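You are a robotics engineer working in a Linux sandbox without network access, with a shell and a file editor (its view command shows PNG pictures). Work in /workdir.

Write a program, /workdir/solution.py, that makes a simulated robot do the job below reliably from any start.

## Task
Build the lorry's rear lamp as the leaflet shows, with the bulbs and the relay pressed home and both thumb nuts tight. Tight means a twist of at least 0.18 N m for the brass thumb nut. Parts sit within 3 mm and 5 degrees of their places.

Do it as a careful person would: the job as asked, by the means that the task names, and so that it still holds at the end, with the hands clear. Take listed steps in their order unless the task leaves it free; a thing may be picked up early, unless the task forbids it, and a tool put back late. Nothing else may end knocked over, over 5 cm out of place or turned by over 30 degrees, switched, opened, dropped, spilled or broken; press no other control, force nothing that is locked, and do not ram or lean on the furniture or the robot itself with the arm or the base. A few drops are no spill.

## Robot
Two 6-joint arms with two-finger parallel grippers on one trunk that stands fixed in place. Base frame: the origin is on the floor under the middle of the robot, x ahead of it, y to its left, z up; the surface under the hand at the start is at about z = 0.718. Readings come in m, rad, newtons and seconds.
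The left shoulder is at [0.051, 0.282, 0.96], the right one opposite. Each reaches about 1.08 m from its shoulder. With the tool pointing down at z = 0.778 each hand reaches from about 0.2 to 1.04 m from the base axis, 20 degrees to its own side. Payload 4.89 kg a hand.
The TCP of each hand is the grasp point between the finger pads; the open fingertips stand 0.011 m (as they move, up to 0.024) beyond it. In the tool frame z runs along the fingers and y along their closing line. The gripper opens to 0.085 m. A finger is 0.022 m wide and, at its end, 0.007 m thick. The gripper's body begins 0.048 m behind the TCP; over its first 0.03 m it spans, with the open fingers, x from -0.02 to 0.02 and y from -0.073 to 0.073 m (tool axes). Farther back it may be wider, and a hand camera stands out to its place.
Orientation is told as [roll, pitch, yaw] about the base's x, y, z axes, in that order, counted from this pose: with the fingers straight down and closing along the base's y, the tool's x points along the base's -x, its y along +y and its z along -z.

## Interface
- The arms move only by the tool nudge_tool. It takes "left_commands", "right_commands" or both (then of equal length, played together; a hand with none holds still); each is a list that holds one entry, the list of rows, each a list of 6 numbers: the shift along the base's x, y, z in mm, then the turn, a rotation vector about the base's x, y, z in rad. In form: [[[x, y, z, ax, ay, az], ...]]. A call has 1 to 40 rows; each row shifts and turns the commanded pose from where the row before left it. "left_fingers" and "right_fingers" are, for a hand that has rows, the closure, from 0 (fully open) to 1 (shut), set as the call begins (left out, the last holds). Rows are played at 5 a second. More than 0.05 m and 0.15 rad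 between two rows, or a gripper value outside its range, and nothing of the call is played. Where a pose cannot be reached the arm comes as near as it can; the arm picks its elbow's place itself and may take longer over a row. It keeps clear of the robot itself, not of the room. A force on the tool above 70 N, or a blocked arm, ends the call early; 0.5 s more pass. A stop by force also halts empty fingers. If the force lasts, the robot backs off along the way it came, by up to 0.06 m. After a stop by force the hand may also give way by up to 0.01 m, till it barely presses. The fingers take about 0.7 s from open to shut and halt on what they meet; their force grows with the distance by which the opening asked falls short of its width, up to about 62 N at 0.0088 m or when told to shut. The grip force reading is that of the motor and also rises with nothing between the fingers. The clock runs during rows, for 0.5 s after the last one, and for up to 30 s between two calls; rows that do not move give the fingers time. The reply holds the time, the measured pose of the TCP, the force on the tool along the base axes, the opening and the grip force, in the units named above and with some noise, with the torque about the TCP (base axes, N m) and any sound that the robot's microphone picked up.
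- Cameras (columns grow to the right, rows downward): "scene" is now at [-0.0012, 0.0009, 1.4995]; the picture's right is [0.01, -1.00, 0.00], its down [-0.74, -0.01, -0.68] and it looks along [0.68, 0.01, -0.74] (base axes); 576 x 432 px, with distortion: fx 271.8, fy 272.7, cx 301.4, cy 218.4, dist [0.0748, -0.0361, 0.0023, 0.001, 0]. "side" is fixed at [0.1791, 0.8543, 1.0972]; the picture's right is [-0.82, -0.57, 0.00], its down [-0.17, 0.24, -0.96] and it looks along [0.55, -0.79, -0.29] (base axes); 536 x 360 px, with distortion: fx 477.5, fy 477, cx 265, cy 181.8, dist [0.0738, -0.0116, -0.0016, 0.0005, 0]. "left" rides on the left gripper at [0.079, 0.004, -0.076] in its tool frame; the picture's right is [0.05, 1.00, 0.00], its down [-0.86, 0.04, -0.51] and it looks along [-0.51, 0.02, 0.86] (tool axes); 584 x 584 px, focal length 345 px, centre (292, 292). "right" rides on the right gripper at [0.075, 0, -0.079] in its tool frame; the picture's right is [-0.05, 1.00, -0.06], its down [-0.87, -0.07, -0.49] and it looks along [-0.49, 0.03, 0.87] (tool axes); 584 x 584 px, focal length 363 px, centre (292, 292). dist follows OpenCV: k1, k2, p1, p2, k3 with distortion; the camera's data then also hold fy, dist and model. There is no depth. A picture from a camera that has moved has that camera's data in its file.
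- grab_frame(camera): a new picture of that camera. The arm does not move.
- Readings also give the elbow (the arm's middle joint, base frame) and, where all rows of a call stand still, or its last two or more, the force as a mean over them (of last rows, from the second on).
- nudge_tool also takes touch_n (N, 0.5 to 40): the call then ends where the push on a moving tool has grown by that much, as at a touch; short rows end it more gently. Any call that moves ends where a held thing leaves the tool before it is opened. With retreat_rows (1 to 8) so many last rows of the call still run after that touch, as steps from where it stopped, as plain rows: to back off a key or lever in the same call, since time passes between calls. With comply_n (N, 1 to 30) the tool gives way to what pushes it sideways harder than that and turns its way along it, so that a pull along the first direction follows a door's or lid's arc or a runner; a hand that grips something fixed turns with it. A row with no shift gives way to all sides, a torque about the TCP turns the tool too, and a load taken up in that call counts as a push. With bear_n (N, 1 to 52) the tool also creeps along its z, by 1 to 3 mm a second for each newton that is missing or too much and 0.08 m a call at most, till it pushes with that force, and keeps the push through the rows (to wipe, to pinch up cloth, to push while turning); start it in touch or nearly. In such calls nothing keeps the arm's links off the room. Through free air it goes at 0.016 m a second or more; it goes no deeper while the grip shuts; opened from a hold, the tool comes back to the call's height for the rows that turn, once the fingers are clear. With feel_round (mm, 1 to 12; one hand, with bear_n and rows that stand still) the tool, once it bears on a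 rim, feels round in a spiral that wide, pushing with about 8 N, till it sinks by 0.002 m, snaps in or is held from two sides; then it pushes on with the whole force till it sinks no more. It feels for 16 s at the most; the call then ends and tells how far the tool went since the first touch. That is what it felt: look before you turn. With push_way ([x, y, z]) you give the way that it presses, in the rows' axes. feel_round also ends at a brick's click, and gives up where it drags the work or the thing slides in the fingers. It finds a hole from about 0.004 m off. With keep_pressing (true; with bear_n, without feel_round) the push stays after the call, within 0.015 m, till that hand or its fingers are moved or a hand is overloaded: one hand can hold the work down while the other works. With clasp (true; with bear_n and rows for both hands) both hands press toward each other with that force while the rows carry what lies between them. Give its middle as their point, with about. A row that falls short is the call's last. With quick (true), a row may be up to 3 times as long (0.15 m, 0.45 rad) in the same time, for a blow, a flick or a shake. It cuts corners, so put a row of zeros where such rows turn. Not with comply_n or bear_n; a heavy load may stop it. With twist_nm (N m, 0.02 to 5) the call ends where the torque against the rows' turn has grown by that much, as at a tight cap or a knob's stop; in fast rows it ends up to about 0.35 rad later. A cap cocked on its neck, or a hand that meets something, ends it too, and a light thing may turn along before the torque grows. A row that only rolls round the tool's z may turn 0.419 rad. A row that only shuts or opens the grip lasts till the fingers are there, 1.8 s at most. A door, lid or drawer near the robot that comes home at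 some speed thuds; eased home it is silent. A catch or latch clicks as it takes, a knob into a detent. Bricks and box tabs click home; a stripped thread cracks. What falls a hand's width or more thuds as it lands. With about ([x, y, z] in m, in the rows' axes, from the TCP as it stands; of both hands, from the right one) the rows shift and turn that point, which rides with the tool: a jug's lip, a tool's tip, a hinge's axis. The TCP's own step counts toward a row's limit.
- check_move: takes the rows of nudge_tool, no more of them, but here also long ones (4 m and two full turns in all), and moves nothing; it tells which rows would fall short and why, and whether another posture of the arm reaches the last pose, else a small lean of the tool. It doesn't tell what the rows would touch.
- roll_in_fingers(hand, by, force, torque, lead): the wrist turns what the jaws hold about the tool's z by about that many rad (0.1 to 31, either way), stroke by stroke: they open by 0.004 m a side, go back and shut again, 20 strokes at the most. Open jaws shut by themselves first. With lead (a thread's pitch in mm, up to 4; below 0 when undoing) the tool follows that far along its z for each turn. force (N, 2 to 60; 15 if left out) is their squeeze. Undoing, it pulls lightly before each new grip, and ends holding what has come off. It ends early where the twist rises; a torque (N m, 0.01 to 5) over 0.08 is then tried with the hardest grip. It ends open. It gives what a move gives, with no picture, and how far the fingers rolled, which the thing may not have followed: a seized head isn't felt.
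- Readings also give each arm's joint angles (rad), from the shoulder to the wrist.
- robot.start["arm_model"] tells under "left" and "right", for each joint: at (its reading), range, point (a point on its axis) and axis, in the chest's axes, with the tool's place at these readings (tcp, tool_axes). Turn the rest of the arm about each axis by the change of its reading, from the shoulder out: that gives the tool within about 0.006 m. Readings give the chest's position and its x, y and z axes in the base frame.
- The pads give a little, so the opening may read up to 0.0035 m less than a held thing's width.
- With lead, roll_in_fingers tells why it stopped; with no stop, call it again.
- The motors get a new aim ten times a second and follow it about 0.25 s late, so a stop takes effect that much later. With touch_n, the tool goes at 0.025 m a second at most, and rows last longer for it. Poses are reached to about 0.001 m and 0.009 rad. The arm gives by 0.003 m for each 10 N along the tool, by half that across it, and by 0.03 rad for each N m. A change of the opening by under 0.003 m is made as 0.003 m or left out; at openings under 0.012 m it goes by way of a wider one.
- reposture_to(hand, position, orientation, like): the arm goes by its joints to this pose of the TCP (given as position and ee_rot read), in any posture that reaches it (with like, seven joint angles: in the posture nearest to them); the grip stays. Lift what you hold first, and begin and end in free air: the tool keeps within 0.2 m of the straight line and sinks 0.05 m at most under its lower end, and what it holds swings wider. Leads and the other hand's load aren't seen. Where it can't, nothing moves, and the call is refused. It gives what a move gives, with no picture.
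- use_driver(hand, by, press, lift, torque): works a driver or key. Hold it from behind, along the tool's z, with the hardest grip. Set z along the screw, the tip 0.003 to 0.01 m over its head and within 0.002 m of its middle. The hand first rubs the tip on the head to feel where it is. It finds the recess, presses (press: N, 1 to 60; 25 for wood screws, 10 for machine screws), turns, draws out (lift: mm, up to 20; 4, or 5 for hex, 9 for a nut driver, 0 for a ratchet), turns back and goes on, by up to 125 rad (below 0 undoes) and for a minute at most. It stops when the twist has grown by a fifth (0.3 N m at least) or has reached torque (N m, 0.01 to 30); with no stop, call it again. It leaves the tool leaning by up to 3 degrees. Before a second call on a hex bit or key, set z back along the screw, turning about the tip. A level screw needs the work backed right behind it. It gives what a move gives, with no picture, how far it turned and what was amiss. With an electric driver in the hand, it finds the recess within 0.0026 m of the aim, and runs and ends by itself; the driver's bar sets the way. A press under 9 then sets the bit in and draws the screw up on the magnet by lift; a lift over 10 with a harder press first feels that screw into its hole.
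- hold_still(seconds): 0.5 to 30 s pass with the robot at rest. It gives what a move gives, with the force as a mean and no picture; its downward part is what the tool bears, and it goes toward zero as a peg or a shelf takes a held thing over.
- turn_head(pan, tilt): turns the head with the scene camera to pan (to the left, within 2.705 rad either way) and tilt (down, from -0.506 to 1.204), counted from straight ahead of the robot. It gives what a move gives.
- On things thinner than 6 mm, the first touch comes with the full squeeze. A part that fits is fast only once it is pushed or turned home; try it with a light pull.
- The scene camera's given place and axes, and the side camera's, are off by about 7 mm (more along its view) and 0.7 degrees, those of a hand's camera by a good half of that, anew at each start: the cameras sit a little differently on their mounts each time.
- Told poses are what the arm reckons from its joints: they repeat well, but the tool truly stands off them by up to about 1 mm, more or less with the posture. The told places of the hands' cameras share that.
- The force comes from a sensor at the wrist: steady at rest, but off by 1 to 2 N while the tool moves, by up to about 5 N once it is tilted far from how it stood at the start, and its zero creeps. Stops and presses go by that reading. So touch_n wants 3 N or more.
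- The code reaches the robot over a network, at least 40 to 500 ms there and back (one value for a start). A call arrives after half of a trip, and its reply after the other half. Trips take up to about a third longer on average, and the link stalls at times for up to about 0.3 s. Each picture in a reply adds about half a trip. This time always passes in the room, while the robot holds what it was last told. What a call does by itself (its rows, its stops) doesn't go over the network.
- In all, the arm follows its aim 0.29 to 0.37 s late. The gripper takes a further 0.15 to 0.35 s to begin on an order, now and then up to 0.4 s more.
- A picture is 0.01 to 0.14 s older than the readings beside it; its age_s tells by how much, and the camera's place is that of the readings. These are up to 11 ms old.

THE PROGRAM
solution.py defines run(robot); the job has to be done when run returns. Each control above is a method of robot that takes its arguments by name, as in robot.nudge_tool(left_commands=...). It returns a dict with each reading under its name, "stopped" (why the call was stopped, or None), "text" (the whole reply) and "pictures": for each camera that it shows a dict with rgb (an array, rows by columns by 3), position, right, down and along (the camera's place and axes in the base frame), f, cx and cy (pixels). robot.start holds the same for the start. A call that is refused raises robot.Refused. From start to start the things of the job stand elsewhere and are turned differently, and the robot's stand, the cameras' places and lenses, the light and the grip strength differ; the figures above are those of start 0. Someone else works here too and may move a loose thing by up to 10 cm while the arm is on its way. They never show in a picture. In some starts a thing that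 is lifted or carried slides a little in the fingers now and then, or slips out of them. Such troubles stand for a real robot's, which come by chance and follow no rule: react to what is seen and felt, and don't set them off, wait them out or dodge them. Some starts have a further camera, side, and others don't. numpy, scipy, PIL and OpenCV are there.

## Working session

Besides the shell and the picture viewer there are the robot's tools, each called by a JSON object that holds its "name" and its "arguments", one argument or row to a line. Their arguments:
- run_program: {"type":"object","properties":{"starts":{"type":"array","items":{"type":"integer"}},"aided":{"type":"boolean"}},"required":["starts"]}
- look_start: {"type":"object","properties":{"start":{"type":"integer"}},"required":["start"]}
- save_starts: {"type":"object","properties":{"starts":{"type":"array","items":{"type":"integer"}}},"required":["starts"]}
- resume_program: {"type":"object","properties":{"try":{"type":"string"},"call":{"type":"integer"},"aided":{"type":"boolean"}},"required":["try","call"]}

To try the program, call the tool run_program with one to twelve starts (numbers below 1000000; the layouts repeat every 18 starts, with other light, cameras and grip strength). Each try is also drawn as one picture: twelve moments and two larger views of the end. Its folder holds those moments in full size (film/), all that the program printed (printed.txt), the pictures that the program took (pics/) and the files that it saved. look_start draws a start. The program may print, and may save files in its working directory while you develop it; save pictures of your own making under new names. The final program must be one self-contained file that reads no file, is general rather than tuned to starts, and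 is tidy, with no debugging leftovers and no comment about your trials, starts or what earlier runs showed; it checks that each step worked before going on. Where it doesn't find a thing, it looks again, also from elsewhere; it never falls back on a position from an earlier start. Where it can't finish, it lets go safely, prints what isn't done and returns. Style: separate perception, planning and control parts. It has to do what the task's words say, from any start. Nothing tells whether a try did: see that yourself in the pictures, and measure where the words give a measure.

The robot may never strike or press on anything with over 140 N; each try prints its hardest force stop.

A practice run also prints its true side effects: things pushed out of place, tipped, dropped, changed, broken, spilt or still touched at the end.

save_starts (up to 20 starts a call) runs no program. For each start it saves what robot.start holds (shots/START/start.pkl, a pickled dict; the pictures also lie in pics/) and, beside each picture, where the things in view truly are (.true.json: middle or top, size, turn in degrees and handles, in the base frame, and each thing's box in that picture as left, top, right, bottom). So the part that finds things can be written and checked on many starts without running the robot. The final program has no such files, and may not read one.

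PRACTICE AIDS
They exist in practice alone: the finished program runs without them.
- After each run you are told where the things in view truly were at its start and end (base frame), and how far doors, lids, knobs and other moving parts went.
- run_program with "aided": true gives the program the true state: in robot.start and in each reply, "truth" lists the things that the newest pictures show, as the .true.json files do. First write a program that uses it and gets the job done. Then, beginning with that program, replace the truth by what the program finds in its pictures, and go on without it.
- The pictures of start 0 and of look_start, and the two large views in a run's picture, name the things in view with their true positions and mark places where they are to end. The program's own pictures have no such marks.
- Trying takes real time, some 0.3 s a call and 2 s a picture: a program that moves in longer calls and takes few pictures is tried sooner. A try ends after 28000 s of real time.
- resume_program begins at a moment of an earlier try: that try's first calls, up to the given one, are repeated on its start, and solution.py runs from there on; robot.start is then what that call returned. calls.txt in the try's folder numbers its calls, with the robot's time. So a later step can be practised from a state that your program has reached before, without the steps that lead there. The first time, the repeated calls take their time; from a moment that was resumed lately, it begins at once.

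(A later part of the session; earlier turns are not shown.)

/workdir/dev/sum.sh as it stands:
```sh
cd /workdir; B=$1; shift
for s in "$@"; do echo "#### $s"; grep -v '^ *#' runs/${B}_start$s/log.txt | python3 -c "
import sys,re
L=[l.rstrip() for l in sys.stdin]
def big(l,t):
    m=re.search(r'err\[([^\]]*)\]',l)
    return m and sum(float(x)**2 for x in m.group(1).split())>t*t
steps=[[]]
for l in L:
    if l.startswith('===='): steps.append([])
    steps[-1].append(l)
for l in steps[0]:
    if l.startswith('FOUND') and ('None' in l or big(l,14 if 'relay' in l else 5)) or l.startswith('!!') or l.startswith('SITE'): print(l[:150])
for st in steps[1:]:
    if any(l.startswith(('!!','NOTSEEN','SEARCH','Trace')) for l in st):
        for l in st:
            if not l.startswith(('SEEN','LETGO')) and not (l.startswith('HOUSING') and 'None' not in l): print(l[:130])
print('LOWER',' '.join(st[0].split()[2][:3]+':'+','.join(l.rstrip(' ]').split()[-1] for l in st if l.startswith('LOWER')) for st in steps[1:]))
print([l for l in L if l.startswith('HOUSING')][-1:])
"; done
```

{"name": "run_program", "arguments": {
  "starts": [66,67,68,70,71,72,76,78,79,80,81,87],
  "aided": true
}}

```text
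start 66: the program ran to its end; ended at 1364 s after 560 calls; force stops 0; side effects: none; picture: runs/015_start66/film.png
truly, at the start (base frame, m): lamp reflector middle [0.729, 0.411, 0.726], turned 57.0 degrees; amber lamp lens middle [0.534, -0.223, 0.74], turned 106.0 degrees; lamp reflector middle [0.701, 0.282, 0.734], turned -33.0 degrees; red lamp lens middle [0.84, -0.449, 0.74], turned 65.0 degrees; lamp reflector middle [0.839, 0.212, 0.734], turned 161.0 degrees; white lamp lens middle [0.618, -0.374, 0.749], turned -81.0 degrees; chrome lamp bezel middle [0.869, -0.054, 0.736], turned -74.0 degrees; lamp bulb middle [0.637, 0.217, 0.732], turned -54.0 degrees; lamp bulb middle [0.602, 0.093, 0.724], turned 34.0 degrees; lamp bulb middle [0.797, 0.148, 0.732], turned -125.0 degrees; brass thumb nut middle [0.804, -0.327, 0.729], turned -52.0 degrees; brass thumb nut middle [0.847, -0.303, 0.729], turned 131.0 degrees; flasher relay middle [0.815, -0.229, 0.735], turned -119.0 degrees; teal bike shorts middle [0.702, -0.605, 0.746], its own corners (two of the hem, then the upper outer ends) [[0.655, -0.593, 0.715], [0.656, -0.711, 0.715], [0.765, -0.729, 0.718], [0.796, -0.58, 0.716]], the middle of its top edge [0.721, -0.682, 0.715], 19% lying open; rear lamp housing middle [0.709, -0.034, 0.742], turned -92.0 degrees; lamp kit board middle [0.76, -0.035, 0.725], turned -92.0 degrees
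truly, at the end (base frame, m): lamp reflector middle [0.732, -0.034, 0.75], turned -3.0 degrees; amber lamp lens middle [0.734, 0.042, 0.764], turned 124.0 degrees; lamp reflector middle [0.734, 0.042, 0.75], turned -121.0 degrees; red lamp lens middle [0.732, -0.034, 0.764], turned 110.0 degrees; lamp reflector middle [0.729, -0.11, 0.75], turned 89.0 degrees; white lamp lens middle [0.729, -0.11, 0.764], turned -24.0 degrees; chrome lamp bezel middle [0.732, -0.035, 0.746], turned -92.0 degrees; lamp bulb middle [0.734, 0.042, 0.76], turned 26.0 degrees; lamp bulb middle [0.729, -0.11, 0.76], turned 85.0 degrees; lamp bulb middle [0.732, -0.034, 0.76], turned 47.0 degrees; brass thumb nut middle [0.727, -0.173, 0.758], turned 108.0 degrees; brass thumb nut middle [0.736, 0.105, 0.758], turned -165.0 degrees; flasher relay middle [0.667, -0.07, 0.754], turned -92.0 degrees; teal bike shorts middle [0.702, -0.605, 0.746], its own corners (two of the hem, then the upper outer ends) [[0.655, -0.593, 0.715], [0.656, -0.711, 0.715], [0.765, -0.729, 0.718], [0.796, -0.58, 0.716]], the middle of its top edge [0.721, -0.682, 0.715], 19% lying open
truly, parts that move: brown carton left wall turns from 90 (shut) to 0 (open) degrees: 2 at the start, 2 to 2 on the way, 2 at the end; brown carton front bottom flap turns from 90 (shut) to 0 (open) degrees: 0 at the start, 0 to 0 on the way, 0 at the end
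The lamp is built.

start 67: the program ran to its end; ended at 1345 s after 534 calls; force stops 0; side effects: none; picture: runs/015_start67/film.png
truly, at the start (base frame, m): lamp reflector middle [0.704, 0.313, 0.733], turned 136.0 degrees; amber lamp lens middle [0.832, -0.288, 0.748], turned 58.0 degrees; lamp reflector middle [0.948, 0.429, 0.724], turned -17.0 degrees; red lamp lens middle [0.659, -0.333, 0.748], turned 45.0 degrees; lamp reflector middle [0.968, 0.235, 0.732], turned -50.0 degrees; white lamp lens middle [0.711, -0.253, 0.748], turned -101.0 degrees; chrome lamp bezel middle [0.895, -0.044, 0.735], turned 97.0 degrees; lamp bulb middle [0.787, 0.394, 0.722], turned -127.0 degrees; lamp bulb middle [0.622, 0.214, 0.722], turned 45.0 degrees; lamp bulb middle [0.87, 0.312, 0.731], turned -106.0 degrees; brass thumb nut middle [0.93, -0.407, 0.728], turned 22.0 degrees; brass thumb nut middle [0.98, -0.312, 0.719], turned 102.0 degrees; flasher relay middle [0.81, -0.462, 0.725], turned 59.0 degrees; rear lamp housing middle [0.745, -0.017, 0.741], turned -93.0 degrees; lamp kit board middle [0.799, -0.02, 0.724], turned -93.0 degrees
truly, at the end (base frame, m): lamp reflector middle [0.769, -0.018, 0.749], turned 109.0 degrees; amber lamp lens middle [0.773, 0.062, 0.764], turned 87.0 degrees; lamp reflector middle [0.773, 0.062, 0.749], turned -50.0 degrees; red lamp lens middle [0.768, -0.018, 0.764], turned 88.0 degrees; lamp reflector middle [0.765, -0.098, 0.749], turned -110.0 degrees; white lamp lens middle [0.765, -0.098, 0.764], turned -48.0 degrees; chrome lamp bezel middle [0.768, -0.018, 0.745], turned 87.0 degrees; lamp bulb middle [0.769, -0.019, 0.76], turned 143.0 degrees; lamp bulb middle [0.765, -0.098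, 0.76], turned 87.0 degrees; lamp bulb middle [0.773, 0.061, 0.76], turned 149.0 degrees; brass thumb nut middle [0.762, -0.164, 0.758], turned -9.0 degrees; brass thumb nut middle [0.776, 0.127, 0.758], turned 47.0 degrees; flasher relay middle [0.701, -0.055, 0.754], turned -93.0 degrees; teal bike shorts middle [0.733, -0.589, 0.744], its own corners (two of the hem, then the upper outer ends) [[0.685, -0.576, 0.712], [0.686, -0.694, 0.712], [0.794, -0.713, 0.716], [0.827, -0.565, 0.714]], the middle of its top edge [0.75, -0.666, 0.713], 19% lying open
truly, parts that move: brown carton back bottom flap turns from 90 (shut) to 0 (open) degrees: 0 at the start, 0 to 0 on the way, 0 at the end
The lamp is built.

start 68: the program ran to its end; ended at 1389 s after 590 calls; force stops 0; side effects: none; picture: runs/015_start68/film.png
truly, at the start (base frame, m): lamp reflector middle [0.924, 0.324, 0.736], turned -163.0 degrees; amber lamp lens middle [0.599, -0.221, 0.742], turned 124.0 degrees; lamp reflector middle [0.989, 0.386, 0.727], turned -59.0 degrees; red lamp lens middle [0.839, -0.264, 0.751], turned 50.0 degrees; lamp reflector middle [0.924, 0.213, 0.736], turned -111.0 degrees; white lamp lens middle [0.737, -0.368, 0.751], turned 173.0 degrees; chrome lamp bezel middle [0.925, 0.031, 0.738], turned 104.0 degrees; lamp bulb middle [0.746, 0.292, 0.734], turned 68.0 degrees; lamp bulb middle [0.82, 0.283, 0.734], turned 4.0 degrees; lamp bulb middle [0.638, 0.388, 0.725], turned 111.0 degrees; brass thumb nut middle [0.629, -0.081, 0.722], turned 14.0 degrees; brass thumb nut middle [0.96, -0.276, 0.731], turned -156.0 degrees; flasher relay middle [0.935, -0.371, 0.737], turned -114.0 degrees; rear lamp housing middle [0.763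, -0.004, 0.744], turned -87.0 degrees; lamp kit board middle [0.815, -0.002, 0.727], turned -87.0 degrees
truly, at the end (base frame, m): lamp reflector middle [0.782, 0.075, 0.751], turned 158.0 degrees; amber lamp lens middle [0.782, 0.075, 0.766], turned 134.0 degrees; lamp reflector middle [0.786, -0.003, 0.751], turned -110.0 degrees; red lamp lens middle [0.786, -0.002, 0.766], turned 92.0 degrees; lamp reflector middle [0.79, -0.08, 0.751], turned -154.0 degrees; white lamp lens middle [0.789, -0.08, 0.766], turned -132.0 degrees; chrome lamp bezel middle [0.786, -0.002, 0.748], turned 92.0 degrees; lamp bulb middle [0.786, -0.003, 0.762], turned 151.0 degrees; lamp bulb middle [0.783, 0.074, 0.762], turned 72.0 degrees; lamp bulb middle [0.79, -0.08, 0.762], turned 35.0 degrees; brass thumb nut middle [0.78, 0.138, 0.76], turned 26.0 degrees; brass thumb nut middle [0.793, -0.144, 0.76], turned -155.0 degrees; flasher relay middle [0.725, -0.045, 0.756], turned -87.0 degrees; teal bike shorts middle [0.806, -0.574, 0.748], its own corners (two of the hem, then the upper outer ends) [[0.758, -0.566, 0.716], [0.769, -0.684, 0.716], [0.879, -0.692, 0.719], [0.897, -0.541, 0.718]], the middle of its top edge [0.831, -0.649, 0.716], 19% lying open
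truly, parts that move: brown carton left bottom flap turns from 90 (shut) to 0 (open) degrees: 0 at the start, 0 to 0 on the way, 0 at the end; brown carton back wall turns from 90 (shut) to 0 (open) degrees: 178 at the start, 178 to 178 on the way, 178 at the end
The lamp is built.

start 70: the program ran to its end; ended at 1415 s after 565 calls; force stops 0; side effects: none; picture: runs/015_start70/film.png
truly, at the start (base frame, m): lamp reflector middle [1.007, 0.358, 0.739], turned 89.0 degrees; amber lamp lens middle [0.707, -0.385, 0.756], turned -142.0 degrees; lamp reflector middle [0.596, -0.01, 0.733], turned 132.0 degrees; red lamp lens middle [0.713, -0.282, 0.756], turned 125.0 degrees; lamp reflector middle [0.602, 0.158, 0.733], turned 93.0 degrees; white lamp lens middle [0.833, -0.334, 0.756], turned 74.0 degrees; chrome lamp bezel middle [0.934, -0.049, 0.744], turned -104.0 degrees; lamp bulb middle [0.94, 0.161, 0.739], turned -97.0 degrees; lamp bulb middle [0.909, 0.38, 0.731], turned -163.0 degrees; lamp bulb middle [0.709, 0.307, 0.735], turned -135.0 degrees; brass thumb nut middle [0.877, -0.396, 0.736], turned -58.0 degrees; brass thumb nut middle [0.848, -0.255, 0.736], turned -88.0 degrees; flasher relay middle [0.963, -0.298, 0.743], turned -37.0 degrees; teal bike shorts middle [0.77, -0.595, 0.753], its own corners (two of the hem, then the upper outer ends) [[0.723, -0.582, 0.721], [0.722, -0.7, 0.721], [0.83, -0.72, 0.725], [0.864, -0.572, 0.723]], the middle of its top edge [0.787, -0.672, 0.721], 19% lying open
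truly, at the end (base frame, m): lamp reflector middle [0.81, -0.102, 0.757], turned -25.0 degrees; amber lamp lens middle [0.818, 0.054, 0.772], turned -109.0 degrees; lamp reflector middle [0.819, 0.054, 0.757], turned 117.0 degrees; red lamp lens middle [0.814, -0.023, 0.772], turned 177.0 degrees; lamp reflector middle [0.814, -0.024, 0.757], turned 39.0 degrees; white lamp lens middle [0.81, -0.101, 0.772], turned 132.0 degrees; chrome lamp bezel middle [0.814, -0.024, 0.754], turned -93.0 degrees; lamp bulb middle [0.819, 0.054, 0.768], turned 51.0 degrees; lamp bulb middle [0.814, -0.025, 0.768], turned 152.0 degrees; lamp bulb middle [0.81, -0.103, 0.768], turned -179.0 degrees; brass thumb nut middle [0.806, -0.167, 0.766], turned -72.0 degrees; brass thumb nut middle [0.823, 0.118, 0.766], turned -56.0 degrees; flasher relay middle [0.748, -0.06, 0.762], turned -93.0 degrees; teal bike shorts middle [0.77, -0.595, 0.753], its own corners (two of the hem, then the upper outer ends) [[0.723, -0.582, 0.721], [0.722, -0.7, 0.721], [0.83, -0.72, 0.725], [0.864, -0.572, 0.723]], the middle of its top edge [0.787, -0.672, 0.721], 19% lying open
truly, parts that move: brown carton left wall turns from 90 (shut) to 0 (open) degrees: 2 at the start, 2 to 2 on the way, 2 at the end; brown carton back wall turns from 90 (shut) to 0 (open) degrees: 178 at the start, 178 to 178 on the way, 178 at the end; brown carton back bottom flap turns from 90 (shut) to 0 (open) degrees: 0 at the start, 0 to 0 on the way, 0 at the end
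The lamp is built.

start 71: the program ran to its end; ended at 1446 s after 579 calls; force stops 0; side effects: none; picture: runs/015_start71/film.png
truly, at the start (base frame, m): lamp reflector middle [0.6, 0.409, 0.743], turned 107.0 degrees; amber lamp lens middle [0.676, -0.233, 0.757], turned -114.0 degrees; lamp reflector middle [0.898, 0.55, 0.734], turned -9.0 degrees; red lamp lens middle [0.877, -0.303, 0.748], turned 31.0 degrees; lamp reflector middle [0.56, 0.513, 0.734], turned -23.0 degrees; white lamp lens middle [0.725, -0.11, 0.757], turned 79.0 degrees; chrome lamp bezel middle [0.848, 0.12, 0.745], turned -87.0 degrees; lamp bulb middle [0.592, 0.292, 0.735], turned -146.0 degrees; lamp bulb middle [0.716, 0.459, 0.741], turned -70.0 degrees; lamp bulb middle [0.709, 0.531, 0.732], turned -18.0 degrees; brass thumb nut middle [0.818, -0.07, 0.737], turned 126.0 degrees; brass thumb nut middle [0.963, -0.242, 0.729], turned -89.0 degrees; flasher relay middle [0.946, -0.164, 0.735], turned -117.0 degrees; teal bike shorts middle [0.739, -0.457, 0.755], its own corners (two of the hem, then the upper outer ends) [[0.691, -0.449, 0.723], [0.702, -0.566, 0.723], [0.812, -0.575, 0.726], [0.83, -0.425, 0.725]], the middle of its top edge [0.764, -0.532, 0.723], 19% lying open; rear lamp housing middle [0.701, 0.113, 0.75], turned -87.0 degrees
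truly, at the end (base frame, m): lamp reflector middle [0.717, 0.191, 0.758], turned 92.0 degrees; amber lamp lens middle [0.717, 0.191, 0.772], turned -86.0 degrees; lamp reflector middle [0.728, 0.04, 0.758], turned -84.0 degrees; red lamp lens middle [0.722, 0.115, 0.772], turned 94.0 degrees; lamp reflector middle [0.722, 0.116, 0.758], turned -47.0 degrees; white lamp lens middle [0.727, 0.041, 0.772], turned 118.0 degrees; chrome lamp bezel middle [0.722, 0.116, 0.754], turned -86.0 degrees; lamp bulb middle [0.727, 0.04, 0.768], turned 160.0 degrees; lamp bulb middle [0.716, 0.191, 0.768], turned -26.0 degrees; lamp bulb middle [0.722, 0.116, 0.768], turned 141.0 degrees; brass thumb nut middle [0.732, -0.022, 0.766], turned -147.0 degrees; brass thumb nut middle [0.712, 0.253, 0.766], turned -24.0 degrees; flasher relay middle [0.662, 0.074, 0.762], turned -87.0 degrees; teal bike shorts middle [0.739, -0.457, 0.755], its own corners (two of the hem, then the upper outer ends) [[0.691, -0.449, 0.723], [0.702, -0.566, 0.723], [0.812, -0.575, 0.726], [0.83, -0.425, 0.725]], the middle of its top edge [0.764, -0.532, 0.723], 19% lying open; folded orange bike shorts middle [0.587, -0.789, 0.746], turned 4.0 degrees; folded black bike shorts middle [0.591, -0.808, 0.729], turned 1.0 degrees
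truly, parts that move: brown carton back bottom flap turns from 90 (shut) to 0 (open) degrees: 0 at the start, 0 to 0 on the way, 0 at the end
The lamp is built.

start 72: the program ran to its end; ended at 1375 s after 610 calls; force stops 0; side effects: none; picture: runs/015_start72/film.png
truly, at the start (base frame, m): lamp reflector middle [0.588, 0.426, 0.73], turned -58.0 degrees; amber lamp lens middle [0.709, -0.231, 0.753], turned 52.0 degrees; lamp reflector middle [0.616, 0.201, 0.736], turned -85.0 degrees; red lamp lens middle [0.826, -0.382, 0.749], turned 133.0 degrees; lamp reflector middle [0.844, 0.259, 0.739], turned -158.0 degrees; white lamp lens middle [0.535, -0.123, 0.745], turned 85.0 degrees; chrome lamp bezel middle [0.885, 0.019, 0.741], turned -85.0 degrees; lamp bulb middle [0.739, 0.274, 0.737], turned 150.0 degrees; lamp bulb middle [0.919, 0.302, 0.728], turned -42.0 degrees; lamp bulb middle [0.548, 0.291, 0.728], turned -22.0 degrees; brass thumb nut middle [0.6, 0.041, 0.725], turned -36.0 degrees; brass thumb nut middle [0.831, -0.253, 0.734], turned 45.0 degrees; flasher relay middle [0.957, -0.391, 0.731], turned -53.0 degrees; rear lamp housing middle [0.737, 0.006, 0.747], turned -85.0 degrees; lamp kit board middle [0.788, 0.01, 0.73], turned -85.0 degrees
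truly, at the end (base frame, m): lamp reflector middle [0.753, 0.084, 0.754], turned -65.0 degrees; amber lamp lens middle [0.753, 0.083, 0.768], turned 95.0 degrees; lamp reflector middle [0.765, -0.068, 0.754], turned -135.0 degrees; red lamp lens middle [0.76, 0.007, 0.768], turned 128.0 degrees; lamp reflector middle [0.759, 0.008, 0.754], turned 144.0 degrees; white lamp lens middle [0.765, -0.068, 0.768], turned 136.0 degrees; chrome lamp bezel middle [0.76, 0.006, 0.751], turned -85.0 degrees; lamp bulb middle [0.759, 0.007, 0.764], turned 168.0 degrees; lamp bulb middle [0.765, -0.068, 0.764], turned 139.0 degrees; lamp bulb middle [0.753, 0.083, 0.764], turned -115.0 degrees; brass thumb nut middle [0.77, -0.131, 0.762], turned 180.0 degrees; brass thumb nut middle [0.748, 0.145, 0.762], turned -22.0 degrees; flasher relay middle [0.7, -0.036, 0.758], turned -85.0 degrees; teal bike shorts middle [0.799, -0.562, 0.751], its own corners (two of the hem, then the upper outer ends) [[0.751, -0.556, 0.719], [0.767, -0.673, 0.719], [0.877, -0.678, 0.723], [0.889, -0.526, 0.721]], the middle of its top edge [0.827, -0.637, 0.719], 19% lying open
truly, parts that move: brown carton back bottom flap turns from 90 (shut) to 0 (open) degrees: 0.2 at the start, 0.2 to 0.2 on the way, 0.2 at the end; brown carton left bottom flap turns from 90 (shut) to 0 (open) degrees: 0 at the start, 0 to 0 on the way, 0 at the end
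The lamp is built.

start 76: the program ran to its end; ended at 1376 s after 565 calls; force stops 0; side effects: none; picture: runs/015_start76/film.png
truly, at the start (base frame, m): lamp reflector middle [0.821, 0.34, 0.738], turned 155.0 degrees; amber lamp lens middle [0.731, -0.199, 0.753], turned -114.0 degrees; lamp reflector middle [0.843, 0.498, 0.729], turned -28.0 degrees; red lamp lens middle [0.857, -0.354, 0.75], turned -16.0 degrees; lamp reflector middle [0.954, 0.434, 0.735], turned -59.0 degrees; white lamp lens middle [0.62, -0.056, 0.744], turned -149.0 degrees; chrome lamp bezel middle [0.917, 0.066, 0.74], turned -93.0 degrees; lamp bulb middle [0.663, 0.464, 0.727], turned 95.0 degrees; lamp bulb middle [0.778, 0.243, 0.736], turned -63.0 degrees; lamp bulb middle [0.716, 0.236, 0.736], turned 15.0 degrees; brass thumb nut middle [1.07, -0.26, 0.724], turned -129.0 degrees; brass thumb nut middle [0.844, -0.183, 0.732], turned -82.0 degrees; flasher relay middle [0.939, -0.355, 0.73], turned -172.0 degrees; rear lamp housing middle [0.775, 0.036, 0.746], turned -86.0 degrees; teal bike shorts middle [0.828, -0.533, 0.749], its own corners (two of the hem, then the upper outer ends) [[0.78, -0.526, 0.718], [0.794, -0.644, 0.718], [0.903, -0.65, 0.721], [0.919, -0.499, 0.719]], the middle of its top edge [0.855, -0.608, 0.718], 19% lying open; lamp kit board middle [0.827, 0.039, 0.729], turned -86.0 degrees
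truly, at the end (base frame, m): lamp reflector middle [0.798, 0.038, 0.753], turned 18.0 degrees; amber lamp lens middle [0.793, 0.115, 0.768], turned -73.0 degrees; lamp reflector middle [0.793, 0.116, 0.753], turned -74.0 degrees; red lamp lens middle [0.798, 0.037, 0.768], turned 87.0 degrees; lamp reflector middle [0.804, -0.04, 0.753], turned -153.0 degrees; white lamp lens middle [0.804, -0.039, 0.768], turned -110.0 degrees; chrome lamp bezel middle [0.798, 0.038, 0.75], turned -86.0 degrees; lamp bulb middle [0.793, 0.116, 0.764], turned 150.0 degrees; lamp bulb middle [0.804, -0.04, 0.764], turned 149.0 degrees; lamp bulb middle [0.798, 0.038, 0.764], turned 165.0 degrees; brass thumb nut middle [0.788, 0.18, 0.762], turned 20.0 degrees; brass thumb nut middle [0.809, -0.105, 0.762], turned 166.0 degrees; flasher relay middle [0.737, -0.006, 0.758], turned -86.0 degrees
truly, parts that move: brown carton left bottom flap turns from 90 (shut) to 0 (open) degrees: 0 at the start, 0 to 0 on the way, 0 at the end; brown carton back top flap turns from 90 (shut) to 0 (open) degrees: 0 at the start, 0 to 0 on the way, 0 at the end
The lamp is built.

start 78: the program ran to its end; ended at 1234 s after 540 calls; force stops 0; side effects: none; picture: runs/015_start78/film.png
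truly, at the start (base frame, m): lamp reflector middle [0.408, 0.238, 0.728], turned -95.0 degrees; amber lamp lens middle [0.649, -0.099, 0.751], turned -114.0 degrees; lamp reflector middle [0.852, 0.562, 0.728], turned -103.0 degrees; red lamp lens middle [0.926, -0.158, 0.742], turned -73.0 degrees; lamp reflector middle [0.821, 0.341, 0.736], turned 138.0 degrees; white lamp lens middle [0.635, -0.192, 0.751], turned -179.0 degrees; chrome lamp bezel middle [0.798, 0.158, 0.738], turned 105.0 degrees; lamp bulb middle [0.904, 0.387, 0.726], turned -147.0 degrees; lamp bulb middle [0.534, 0.43, 0.726], turned -142.0 degrees; lamp bulb middle [0.662, 0.5, 0.734], turned -159.0 degrees; brass thumb nut middle [0.776, -0.093, 0.731], turned 130.0 degrees; brass thumb nut middle [0.715, -0.13, 0.731], turned 5.0 degrees; flasher relay middle [0.836, -0.245, 0.729], turned -149.0 degrees; rear lamp housing middle [0.658, 0.154, 0.744], turned -91.0 degrees; lamp kit board middle [0.71, 0.153, 0.727], turned -91.0 degrees
truly, at the end (base frame, m): lamp reflector middle [0.683, 0.23, 0.752], turned -116.0 degrees; amber lamp lens middle [0.682, 0.23, 0.766], turned -97.0 degrees; lamp reflector middle [0.679, 0.078, 0.752], turned 135.0 degrees; red lamp lens middle [0.681, 0.154, 0.766], turned -86.0 degrees; lamp reflector middle [0.681, 0.154, 0.752], turned 94.0 degrees; white lamp lens middle [0.679, 0.078, 0.766], turned -155.0 degrees; chrome lamp bezel middle [0.681, 0.154, 0.748], turned 89.0 degrees; lamp bulb middle [0.681, 0.154, 0.762], turned 140.0 degrees; lamp bulb middle [0.68, 0.078, 0.762], turned -158.0 degrees; lamp bulb middle [0.683, 0.23, 0.762], turned 152.0 degrees; brass thumb nut middle [0.679, 0.015, 0.76], turned 65.0 degrees; brass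 thumb nut middle [0.684, 0.292, 0.76], turned -60.0 degrees; flasher relay middle [0.618, 0.117, 0.756], turned -91.0 degrees; teal bike shorts middle [0.66, -0.417, 0.748], its own corners (two of the hem, then the upper outer ends) [[0.613, -0.406, 0.717], [0.616, -0.524, 0.717], [0.725, -0.54, 0.72], [0.753, -0.391, 0.718]], the middle of its top edge [0.68, -0.494, 0.717], 19% lying open; folded orange bike shorts middle [0.487, -0.739, 0.739], turned 0.0 degrees; folded black bike shorts middle [0.49, -0.758, 0.723], turned -2.0 degrees
truly, parts that move: brown carton back bottom flap turns from 90 (shut) to 0 (open) degrees: 0 at the start, 0 to 0 on the way, 0 at the end
The lamp is built.

start 79: the program ran to its end; ended at 1347 s after 558 calls; force stops 0; side effects: none; picture: runs/015_start79/film.png
truly, at the start (base frame, m): lamp reflector middle [0.665, 0.425, 0.73], turned 94.0 degrees; amber lamp lens middle [0.627, -0.394, 0.752], turned 62.0 degrees; lamp reflector middle [0.529, 0.196, 0.73], turned 144.0 degrees; red lamp lens middle [0.779, -0.408, 0.751], turned -81.0 degrees; lamp reflector middle [0.756, 0.444, 0.73], turned -140.0 degrees; white lamp lens middle [0.608, -0.216, 0.754], turned 11.0 degrees; chrome lamp bezel middle [0.846, -0.019, 0.741], turned 109.0 degrees; lamp bulb middle [0.8, 0.303, 0.737], turned -7.0 degrees; lamp bulb middle [0.662, 0.189, 0.737], turned 176.0 degrees; lamp bulb middle [0.882, 0.407, 0.728], turned -39.0 degrees; brass thumb nut middle [0.963, -0.405, 0.725], turned -9.0 degrees; brass thumb nut middle [0.852, -0.183, 0.734], turned -159.0 degrees; flasher relay middle [0.924, -0.267, 0.731], turned 120.0 degrees; rear lamp housing middle [0.691, -0.001, 0.747], turned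 -92.0 degrees; lamp kit board middle [0.744, -0.002, 0.73], turned -92.0 degrees
truly, at the end (base frame, m): lamp reflector middle [0.712, -0.08, 0.755], turned 28.0 degrees; amber lamp lens middle [0.716, 0.079, 0.77], turned 172.0 degrees; lamp reflector middle [0.716, 0.078, 0.755], turned 127.0 degrees; red lamp lens middle [0.713, -0.001, 0.77], turned 25.0 degrees; lamp reflector middle [0.714, -0.001, 0.755], turned 158.0 degrees; white lamp lens middle [0.712, -0.08, 0.77], turned 50.0 degrees; chrome lamp bezel middle [0.714, 0.0, 0.751], turned 89.0 degrees; lamp bulb middle [0.716, 0.078, 0.766], turned 26.0 degrees; lamp bulb middle [0.714, -0.001, 0.766], turned 151.0 degrees; lamp bulb middle [0.712, -0.08, 0.766], turned 59.0 degrees; brass thumb nut middle [0.718, 0.143, 0.763], turned -30.0 degrees; brass thumb nut middle [0.711, -0.145, 0.763], turned 146.0 degrees; flasher relay middle [0.648, -0.039, 0.76], turned -91.0 degrees; teal bike shorts middle [0.686, -0.572, 0.75], its own corners (two of the hem, then the upper outer ends) [[0.639, -0.56, 0.719], [0.641, -0.678, 0.719], [0.75, -0.696, 0.722], [0.78, -0.547, 0.72]], the middle of its top edge [0.705, -0.649, 0.719], 19% lying open
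truly, parts that move: brown carton back wall turns from 90 (shut) to 0 (open) degrees: 178 at the start, 178 to 178 on the way, 178 at the end
The lamp is built.

start 80: the program ran to its end; ended at 1339 s after 545 calls; force stops 0; side effects: none; picture: runs/015_start80/film.png
truly, at the start (base frame, m): lamp reflector middle [0.832, 0.185, 0.735], turned 142.0 degrees; amber lamp lens middle [0.476, -0.484, 0.741], turned -131.0 degrees; lamp reflector middle [0.94, 0.124, 0.735], turned 61.0 degrees; red lamp lens middle [0.638, -0.328, 0.749], turned 22.0 degrees; lamp reflector middle [0.691, 0.119, 0.735], turned -18.0 degrees; white lamp lens middle [0.739, -0.498, 0.749], turned 10.0 degrees; chrome lamp bezel middle [0.886, -0.148, 0.737], turned -97.0 degrees; lamp bulb middle [0.834, 0.299, 0.725], turned 0.0 degrees; lamp bulb middle [0.669, 0.179, 0.727], turned 147.0 degrees; lamp bulb middle [0.634, -0.068, 0.725], turned -43.0 degrees; brass thumb nut middle [0.885, -0.518, 0.73], turned -115.0 degrees; brass thumb nut middle [0.803, -0.355, 0.73], turned 166.0 degrees; flasher relay middle [0.812, -0.403, 0.736], turned 128.0 degrees; rear lamp housing middle [0.738, -0.13, 0.743], turned -97.0 degrees; teal bike shorts middle [0.681, -0.699, 0.747], its own corners (two of the hem, then the upper outer ends) [[0.635, -0.683, 0.715], [0.627, -0.801, 0.715], [0.733, -0.827, 0.719], [0.777, -0.682, 0.717]], the middle of its top edge [0.693, -0.777, 0.716], 19% lying open; lamp kit board middle [0.789, -0.136, 0.726], turned -97.0 degrees
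truly, at the end (base frame, m): lamp reflector middle [0.769, -0.056, 0.75], turned 171.0 degrees; amber lamp lens middle [0.768, -0.056, 0.765], turned -74.0 degrees; lamp reflector middle [0.76, -0.132, 0.75], turned 88.0 degrees; red lamp lens middle [0.76, -0.132, 0.765], turned 65.0 degrees; lamp reflector middle [0.752, -0.207, 0.75], turned 49.0 degrees; white lamp lens middle [0.751, -0.207, 0.765], turned 72.0 degrees; chrome lamp bezel middle [0.76, -0.133, 0.747], turned -97.0 degrees; lamp bulb middle [0.77, -0.056, 0.761], turned -30.0 degrees; lamp bulb middle [0.752, -0.208, 0.761], turned 176.0 degrees; lamp bulb middle [0.761, -0.132, 0.761], turned 147.0 degrees; brass thumb nut middle [0.777, 0.006, 0.758], turned 23.0 degrees; brass thumb nut middle [0.745, -0.27, 0.758], turned -31.0 degrees; flasher relay middle [0.694, -0.163, 0.755], turned -97.0 degrees; teal bike shorts middle [0.681, -0.699, 0.747], its own corners (two of the hem, then the upper outer ends) [[0.635, -0.683, 0.715], [0.627, -0.801, 0.715], [0.733, -0.827, 0.719], [0.777, -0.682, 0.717]], the middle of its top edge [0.693, -0.777, 0.716], 19% lying open
truly, parts that move: brown carton left bottom flap turns from 90 (shut) to 0 (open) degrees: 0 at the start, 0 to 0 on the way, 0 at the end; brown carton back bottom flap turns from 90 (shut) to 0 (open) degrees: 0 at the start, 0 to 0 on the way, 0 at the end
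The lamp is built.

start 81: the program ran to its end; ended at 1359 s after 580 calls; force stops 0; side effects: none; picture: runs/015_start81/film.png
truly, at the start (base frame, m): lamp reflector middle [0.609, 0.426, 0.739], turned -22.0 degrees; amber lamp lens middle [0.74, -0.121, 0.754], turned -124.0 degrees; lamp reflector middle [0.563, 0.246, 0.736], turned 100.0 degrees; red lamp lens middle [0.773, -0.281, 0.754], turned 4.0 degrees; lamp reflector middle [0.792, 0.447, 0.739], turned -58.0 degrees; white lamp lens middle [0.628, -0.151, 0.754], turned -16.0 degrees; chrome lamp bezel middle [0.856, 0.123, 0.741], turned 89.0 degrees; lamp bulb middle [0.745, 0.342, 0.752], turned -78.0 degrees; lamp bulb middle [0.661, 0.53, 0.728], turned 80.0 degrees; lamp bulb middle [0.804, 0.327, 0.737], turned -147.0 degrees; brass thumb nut middle [1.069, -0.205, 0.725], turned -57.0 degrees; brass thumb nut middle [0.864, -0.106, 0.734], turned 116.0 degrees; flasher relay middle [0.902, -0.199, 0.74], turned -118.0 degrees; teal bike shorts middle [0.776, -0.48, 0.75], its own corners (two of the hem, then the upper outer ends) [[0.727, -0.475, 0.719], [0.747, -0.592, 0.719], [0.857, -0.592, 0.722], [0.864, -0.441, 0.72]], the middle of its top edge [0.806, -0.553, 0.719], 19% lying open; rear lamp housing middle [0.692, 0.085, 0.747], turned -83.0 degrees; lamp kit board middle [0.745, 0.092, 0.73], turned -83.0 degrees
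truly, at the end (base frame, m): lamp reflector middle [0.716, 0.089, 0.755], turned -80.0 degrees; amber lamp lens middle [0.706, 0.168, 0.77], turned -128.0 degrees; lamp reflector middle [0.725, 0.01, 0.755], turned 48.0 degrees; red lamp lens middle [0.715, 0.089, 0.77], turned 56.0 degrees; lamp reflector middle [0.706, 0.167, 0.755], turned -97.0 degrees; white lamp lens middle [0.724, 0.01, 0.77], turned 27.0 degrees; chrome lamp bezel middle [0.715, 0.089, 0.751], turned 97.0 degrees; lamp bulb middle [0.725, 0.009, 0.766], turned -90.0 degrees; lamp bulb middle [0.706, 0.167, 0.766], turned 31.0 degrees; lamp bulb middle [0.716, 0.088, 0.766], turned 164.0 degrees; brass thumb nut middle [0.698, 0.231, 0.763], turned -99.0 degrees; brass thumb nut middle [0.733, -0.055, 0.763], turned 172.0 degrees; flasher relay middle [0.656, 0.041, 0.759], turned -83.0 degrees; teal bike shorts middle [0.776, -0.48, 0.75], its own corners (two of the hem, then the upper outer ends) [[0.727, -0.475, 0.719], [0.747, -0.592, 0.719], [0.857, -0.592, 0.722], [0.864, -0.441, 0.72]], the middle of its top edge [0.806, -0.553, 0.719], 19% lying open
truly, parts that move: brown carton front bottom flap turns from 90 (shut) to 0 (open) degrees: 0 at the start, 0 to 0 on the way, 0 at the end
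The lamp is built.

start 87: the program ran to its end; ended at 1307 s after 591 calls; force stops 0; side effects: none; picture: runs/015_start87/film.png
truly, at the start (base frame, m): lamp reflector middle [0.802, 0.347, 0.74], turned -128.0 degrees; amber lamp lens middle [0.659, -0.389, 0.755], turned -150.0 degrees; lamp reflector middle [0.83, 0.268, 0.74], turned -76.0 degrees; red lamp lens middle [0.764, -0.341, 0.755], turned 38.0 degrees; lamp reflector middle [0.887, 0.305, 0.74], turned 19.0 degrees; white lamp lens middle [0.603, -0.252, 0.752], turned 41.0 degrees; chrome lamp bezel middle [0.891, -0.045, 0.742], turned 105.0 degrees; lamp bulb middle [0.646, 0.306, 0.729], turned 37.0 degrees; lamp bulb middle [0.811, 0.172, 0.738], turned -66.0 degrees; lamp bulb middle [0.609, 0.022, 0.729], turned -142.0 degrees; brass thumb nut middle [0.842, -0.407, 0.735], turned 153.0 degrees; brass thumb nut middle [0.884, -0.215, 0.735], turned 95.0 degrees; flasher relay middle [0.891, -0.394, 0.741], turned -46.0 degrees; rear lamp housing middle [0.735, -0.014, 0.748], turned -94.0 degrees; lamp kit board middle [0.788, -0.018, 0.731], turned -94.0 degrees
truly, at the end (base frame, m): lamp reflector middle [0.763, 0.064, 0.756], turned -138.0 degrees; amber lamp lens middle [0.762, 0.064, 0.771], turned -116.0 degrees; lamp reflector middle [0.752, -0.093, 0.756], turned 135.0 degrees; red lamp lens middle [0.756, -0.015, 0.771], turned 83.0 degrees; lamp reflector middle [0.757, -0.015, 0.756], turned -52.0 degrees; white lamp lens middle [0.751, -0.094, 0.771], turned 110.0 degrees; chrome lamp bezel middle [0.757, -0.015, 0.752], turned 86.0 degrees; lamp bulb middle [0.752, -0.094, 0.766], turned 86.0 degrees; lamp bulb middle [0.758, -0.015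, 0.766], turned 50.0 degrees; lamp bulb middle [0.763, 0.064, 0.766], turned 43.0 degrees; brass thumb nut middle [0.748, -0.159, 0.764], turned 36.0 degrees; brass thumb nut middle [0.768, 0.129, 0.764], turned 65.0 degrees; flasher relay middle [0.69, -0.05, 0.76], turned -94.0 degrees; teal bike shorts middle [0.704, -0.584, 0.751], its own corners (two of the hem, then the upper outer ends) [[0.657, -0.57, 0.72], [0.654, -0.688, 0.72], [0.761, -0.71, 0.723], [0.799, -0.564, 0.721]], the middle of its top edge [0.719, -0.662, 0.72], 19% lying open
truly, parts that move: brown carton front bottom flap turns from 90 (shut) to 0 (open) degrees: 0 at the start, 0 to 0 on the way, 0 at the end; brown carton back bottom flap turns from 90 (shut) to 0 (open) degrees: 0 at the start, 0 to 0 on the way, 0 at the end
The lamp is built.
```

```bash
cd /workdir; sh dev/sum.sh 015 66 67 68 70 71 72 76 78 79 80 81 87 | cut -c1-170
```

```text
#### 66
SITE [708.76 -33.99 736.83] -91.87678048762079 0.9493662828675802 [array([-0.46, -0.22, -1.27]), array([0., 0., 0.])]
LOWER ref:1.2 ref:-3.3 ref:1.1 bul:-0.7 bul:2.6 bul:-0.2,2.2 len:1. len:1. len:1.1 bez:-1.1 thu:1. thu:0.9 rel:-0.4,-0.1
['HOUSING #559 [-0.5  0.2] -0.08 s0.75 [-1.   0.2]']
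#### 67
SITE [745.   -18.13 735.69] -92.76336352741652 0.9980882720160071 [array([ 0.14, -0.41, -0.28]), array([0., 0., 0.])]
==== STEP bezel  #358 t662
EXAMINE #362 bezel at[ 19.5 151.7 -0.8] t0 err[ 0.3 -0.9 -0.1] T0 s0.42
PLAN bezel R c1.3 tilt10/10 w72 op85/85 seat
INHAND #371 at[-0.1 23.7 76.9] t0 err[ 0.7 -0.2 -0.6] T0
LOWER #382 [-0.4  1.5  0.4]
NOTSEEN #389 bezel at[ 0.2 24.4 9. ] t0 err[ 1.3 -1.5 -0.3] T0 s0.00 [0.2 0.5 0.4]
EXAMINE #393 bezel at[-1. 23.6 9. ] t0 err[ 0.6 -0.2 -0.3] T0 s0.36
LOWER ref:0.9 ref:0.9 ref:1. bul:1.3 bul:1.1 bul:1.7 len:1.2 len:0.6 len:1. bez:0.4 thu:0.3 thu:0.2 rel:-0.5,1.
['HOUSING #533 [0.2 0.3] -0.15 s0.67 [-1.1 -0.1]']
#### 68
SITE [763.43  -4.3  738.95] -87.08500577800945 0.9674280524538171 [array([0.78, 0.05, 0.7 ]), array([0., 0., 0.])]
==== STEP reflector  #134 t243
EXAMINE #138 reflector at[-215.4 177.9 -2. ] t0 err[ 0.8 -0.5 1. ] T0 s0.31
PLAN reflector L c0.8 tilt0/0 w48 op64/64 seat
NOTSEEN #142 reflector at[-215.4 177.9 -2. ] t0 err[ 20.8 -58.5 1. ] T0 s-0.01 [-1.4 -0.4 -0.9]
!! take Mishap it was no longer where it had been seen #142
EXAMINE #149 reflector None was at[-215.4 177.9 -2. ] t0 err[ 20.8 -58.5 1. ] T0
SEARCH #155 False reflector [[-277.0, 160.0, 5.0], [-105.0, 150.0, 10.0]]
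EXAMINE #159 reflector at[-276.9 160.1 -2. ] t0 err[0.5 0.1 1. ] T0 s0.39
PLAN reflector L c0.6 tilt0/0 w48 op64/64 seat
INHAND #167 at[80.1 23.2 49.1] t0 err[0.8 0.4 1.4] T0
LOWER #172 [-0.1 -0.5  0.9]
==== STEP relay  #491 t1213
EXAMINE #495 relay at[388.1 158.5 -1. ] t90 err[ 0.7 -0.5 1. ] T90 s0.55
PLAN relay R c2.9 tilt0/0 w27 op43/43 [ 329. -225.  -10.]
INHAND #504 at[ 329.8 -215.1 16.5] t90 err[-0.2 -0.5 0.9] T90
LOWER #507 [ 0.5 -0.1 -0.2]
EXAMINE #515 relay at[ 329.6 -214.8 -10. ] t90 err[ 0.2 -0.3 1.3] T90 s0.42
PLAN relay R c4.3 tilt45/45 w27 op43/43 [ 330. -210.  -13.]
!! set_down Mishap stopped in row 13 (right hand): the held thing left the tool; the commanded pose is now the measured one #524
EXAMINE #533 relay None was at[ 328.9 -216.3 49.7] t67 err[ 9.6 -61.7 59.1] T90
SEARCH #539 False relay [[260.0, -221.0, -10.0]]
EXAMINE #543 relay at[ 264.8 -222.9 -11.1] t90 err[ 0.1 -0.1 0.2] T90 s0.62
PLAN relay R c7.7 tilt55/35 w27 op43/33 seat
INHAND #554 at[ 42.2 -41.3 45.7] t0 err[ 0.6 -0.1 0.2] T1
LOWER #558 [0.2 0.4 1.5]
END
LOWER ref:1.2 ref:1.4 ref:0.9 bul:0.6 bul:2.6 bul:2.7 len:1.2 len:0.9 len:1.2 bez:-1.1 thu:-0.8 thu:0.1 rel:-0.2,1.5
['HOUSING #589 [-0.7  0.3] -0.17 s0.61 [-0.3 -0.4]']
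#### 70
SITE [790.75 -23.09 744.96] -93.3118741797165 0.9754465804652532 [array([-0.34, -0.92,  1.53]), array([0., 0., 0.])]
==== STEP bezel  #349 t630
EXAMINE #353 bezel at[ 16.9 149.4 -0.4] t0 err[0.3 1. 0.6] T0 s0.45
PLAN bezel R c1.8 tilt20/20 w70 op85/85 seat
INHAND #361 at[ 0.3 24.7 76.9] t0 err[0.8 1.2 1. ] T1
LOWER #376 [-0.7  1.8  9. ]
NOTSEEN #383 bezel at[-0.4 24.7 9. ] t0 err[ 0.8 -0.1 -11.3] T4 s0.00 [0.3 0.1 0.2]
EXAMINE #387 bezel at[-1. 23.6 20.7] t4 err[-0.2 0.5 0.1] T4 s0.36
PLAN bezel R c1.2 tilt4/0 w70 op85/85 seat
DRAW #396 True
INHAND #398 at[-1. 25. 76.9] t0 err[0.2 0.5 1. ] T2
LOWER #410 [-0.4  1.2  0.5]
LOWER ref:1.2 ref:0.7 ref:-1.9 bul:0.2 bul:0.7 bul:1.1 len:0.9 len:1.4 len:0.9 bez:9.,0.5 thu:0.4 thu:0.3 rel:-0.9,1.7
['HOUSING #564 [-0.7  0.9] 0.02 s0.60 [-0.1  0.2]']
#### 71
SITE [700.74 113.03 745.26] -87.35813623856205 0.9420510339187642 [array([0.5 , 0.57, 0.2 ]), array([0., 0., 0.])]
LOWER ref:-1.1 ref:1.2 ref:1. bul:2.7 bul:0.6 bul:-0.2,2.6 len:1.1 len:0.9 len:0.8 bez:-1.6 thu:-0.7 thu:-0.7 rel:3.5,0.1,5.5
['HOUSING #578 [-0.9 -1.8] 1.50 s0.62 [-1.1 -1.8]']
#### 72
SITE [738.03   5.38 742.02] -85.01415668954155 0.9467811783118703 [array([1.3 , 0.93, 0.18]), array([0., 0., 0.])]
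==== STEP thumb nut  #482 t997
EXAMINE #486 thumb nut at[ -50. -141.2 -16.5] t0 err[ 0.8 -0.1 1.4] T0 s0.62
PLAN thumb nut R c0.6 tilt0/0 w25 op41/41 seat
NOTSEEN #488 thumb nut at[ -50. -141.2 -16.5] t0 err[-12.2 -59.1 1.4] T0 s0.01 [-0.1  0.  -0.1]
!! take Mishap it was no longer where it had been seen #488
EXAMINE #495 thumb nut None was at[ -50. -141.2 -16.5] t0 err[-12.2 -59.1 1.4] T0
SEARCH #501 False thumb nut [[-110.0, -122.0, -14.0]]
EXAMINE #506 thumb nut at[-110.5 -121.9 -16.5] t0 err[ 0.9 -0.4 1.4] T0 s0.64
PLAN thumb nut R c0.9 tilt0/0 w25 op41/41 seat
INHAND #517 at[146.3 22.1 51.5] t0 err[-0.1 0.2 1.8] T0
LOWER #522 [-1.1 -0.4  0.8]
LOWER ref:1.1 ref:1. ref:-0.1 bul:2.4 bul:-0.4,2.3 bul:-0.3,2.2 len:1. len:0.7 len:1.3 bez:-1.3 thu:0.4 thu:0.8 rel:-1.,1.5
['HOUSING #609 [-0.1 -0.6] -0.34 s0.63 [ 0.3 -1.1]']
#### 76
SITE [774.38  35.94 740.19] -85.94477075682363 0.9745194981529905 [array([ 0.1 , -0.32,  0.48]), array([0., 0., 0.])]
==== STEP bezel  #371 t649
EXAMINE #375 bezel at[-20.8 147.9 -0.1] t0 err[-0.3 0.4 0.1] T0 s0.38
PLAN bezel L c1.6 tilt10/10 w70 op85/85 seat
INHAND #388 at[ 0.6 25. 77.3] t0 err[-0.3 0.1 0.5] T0
LOWER #403 [-2.3  2.   5.7]
NOTSEEN #410 bezel at[ 0. 24.4 9. ] t0 err[ 0.1 0.6 -1. ] T0 s0.00 [0.1 0.  0. ]
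EXAMINE #414 bezel at[-0.3 24.5 9. ] t0 err[ 0.1 1. -1. ] T0 s0.34
LOWER ref:1.1 ref:0.8 ref:0.6 bul:1.1 bul:0.8 bul:-0.2,1.1 len:0.8 len:0.9 len:0.9 bez:5.7 thu:0.7 thu:0.7 rel:0.1,1.4
['HOUSING #564 [0.  0.5] 0.18 s0.58 [-0.   0.6]']
#### 78
SITE [658.66 153.2  738.38] -91.03344269985243 0.9494118541041774 [array([ 0.24,  0.09, -0.66]), array([0., 0., 0.])]
LOWER ref:1. ref:1.3 ref:1. bul:2.2 bul:0.9 bul:2.7 len:0.7 len:1. len:0.9 bez:4.4 thu:-0.7 thu:-0.2 rel:-0.7,1.4
['HOUSING #539 [-0.   0.2] -0.09 s0.63 [-0.8  0.3]']
#### 79
SITE [690.38   0.51 741.52] -91.88015348110584 0.9860042816875201 [array([-0.2 , -0.25,  0.78]), array([0., 0., 0.])]
LOWER ref:0.5 ref:1. ref:0.8 bul:0.4 bul:-0.1 bul:0.2,1.5 len:0.8 len:0.8 len:0.8 bez:-0.6 thu:0.4 thu:0.1 rel:-0.4,2.
['HOUSING #557 [-0.6  0.1] 0.40 s0.63 [0.5 0.6]']
#### 80
SITE [ 738.02 -130.7   737.52] -96.94311235178517 0.9497710951523757 [array([ 0.21, -0.05,  0.61]), array([0., 0., 0.])]
FOUND bulb at[ -46.6 -132.6 -13.4] t80 err[-15.7 -3.6 -0.2] T80
==== STEP reflector  #82 t126
EXAMINE #86 reflector at[-340.9 57.5 -2. ] t0 err[-0.6 -0.9 0.6] T0 s0.39
PLAN reflector L c0.5 tilt0/0 w47 op63/63 seat
NOTSEEN #88 reflector at[-340.9 57.5 -2. ] t0 err[61.4 8.1 0.6] T0 s-0.00 [-0. -0. -0.]
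!! take Mishap it was no longer where it had been seen #88
EXAMINE #95 reflector None was at[-340.9 57.5 -2. ] t0 err[61.4 8.1 0.6] T0
SEARCH #101 False reflector [[-324.0, -6.0, 5.0]]
EXAMINE #105 reflector at[-323.7 -5.7 -2. ] t0 err[-0.2 -0.9 0.6] T0 s0.38
PLAN reflector L c0.6 tilt0/0 w47 op63/63 seat
INHAND #112 at[-80.3 23.7 48.4] t0 err[-0.4 -0.7 0.5] T0
LOWER #114 [-0.2 -0.2  0.9]
LOWER ref:0.9 ref:0.9 ref:1.1 bul:0.6 bul:2.8 bul:2.5 len:1.2 len:1. len:1.3 bez:-1.2 thu:-0. thu:-0. rel:0.1,0.7
['HOUSING #544 [-1.  -0.2] 0.29 s0.68 [-1.8 -0.2]']
#### 81
SITE [692.59  85.1  741.81] -83.04117468272112 0.9879690006004866 [array([ 0.45, -0.43,  0.54]), array([0., 0., 0.])]
LOWER ref:1. ref:0.9 ref:-0.8 bul:0.8 bul:1.9 bul:-0.1 len:0.9 len:0.9 len:1. bez:0.8 thu:1. thu:1.1 rel:-0.3,-0.7,2.
['HOUSING #579 [0.4 0. ] 0.04 s0.66 [ 0.  -0.6]']
#### 87
SITE [734.69 -12.86 742.78] -94.51618026753289 0.9831168989787622 [array([0.15, 0.03, 0.44]), array([0., 0., 0.])]
LOWER ref:1. ref:1.1 ref:1.1 bul:0.4 bul:0.3 bul:-0.7,0.9 len:4.3 len:1.2 len:1.4 bez:10.9 thu:1.4 thu:1.5 rel:-0.1,-1.,0.6
['HOUSING #590 [-0.1 -0.4] 0.46 s0.64 [ 0.2 -0.7]']
```

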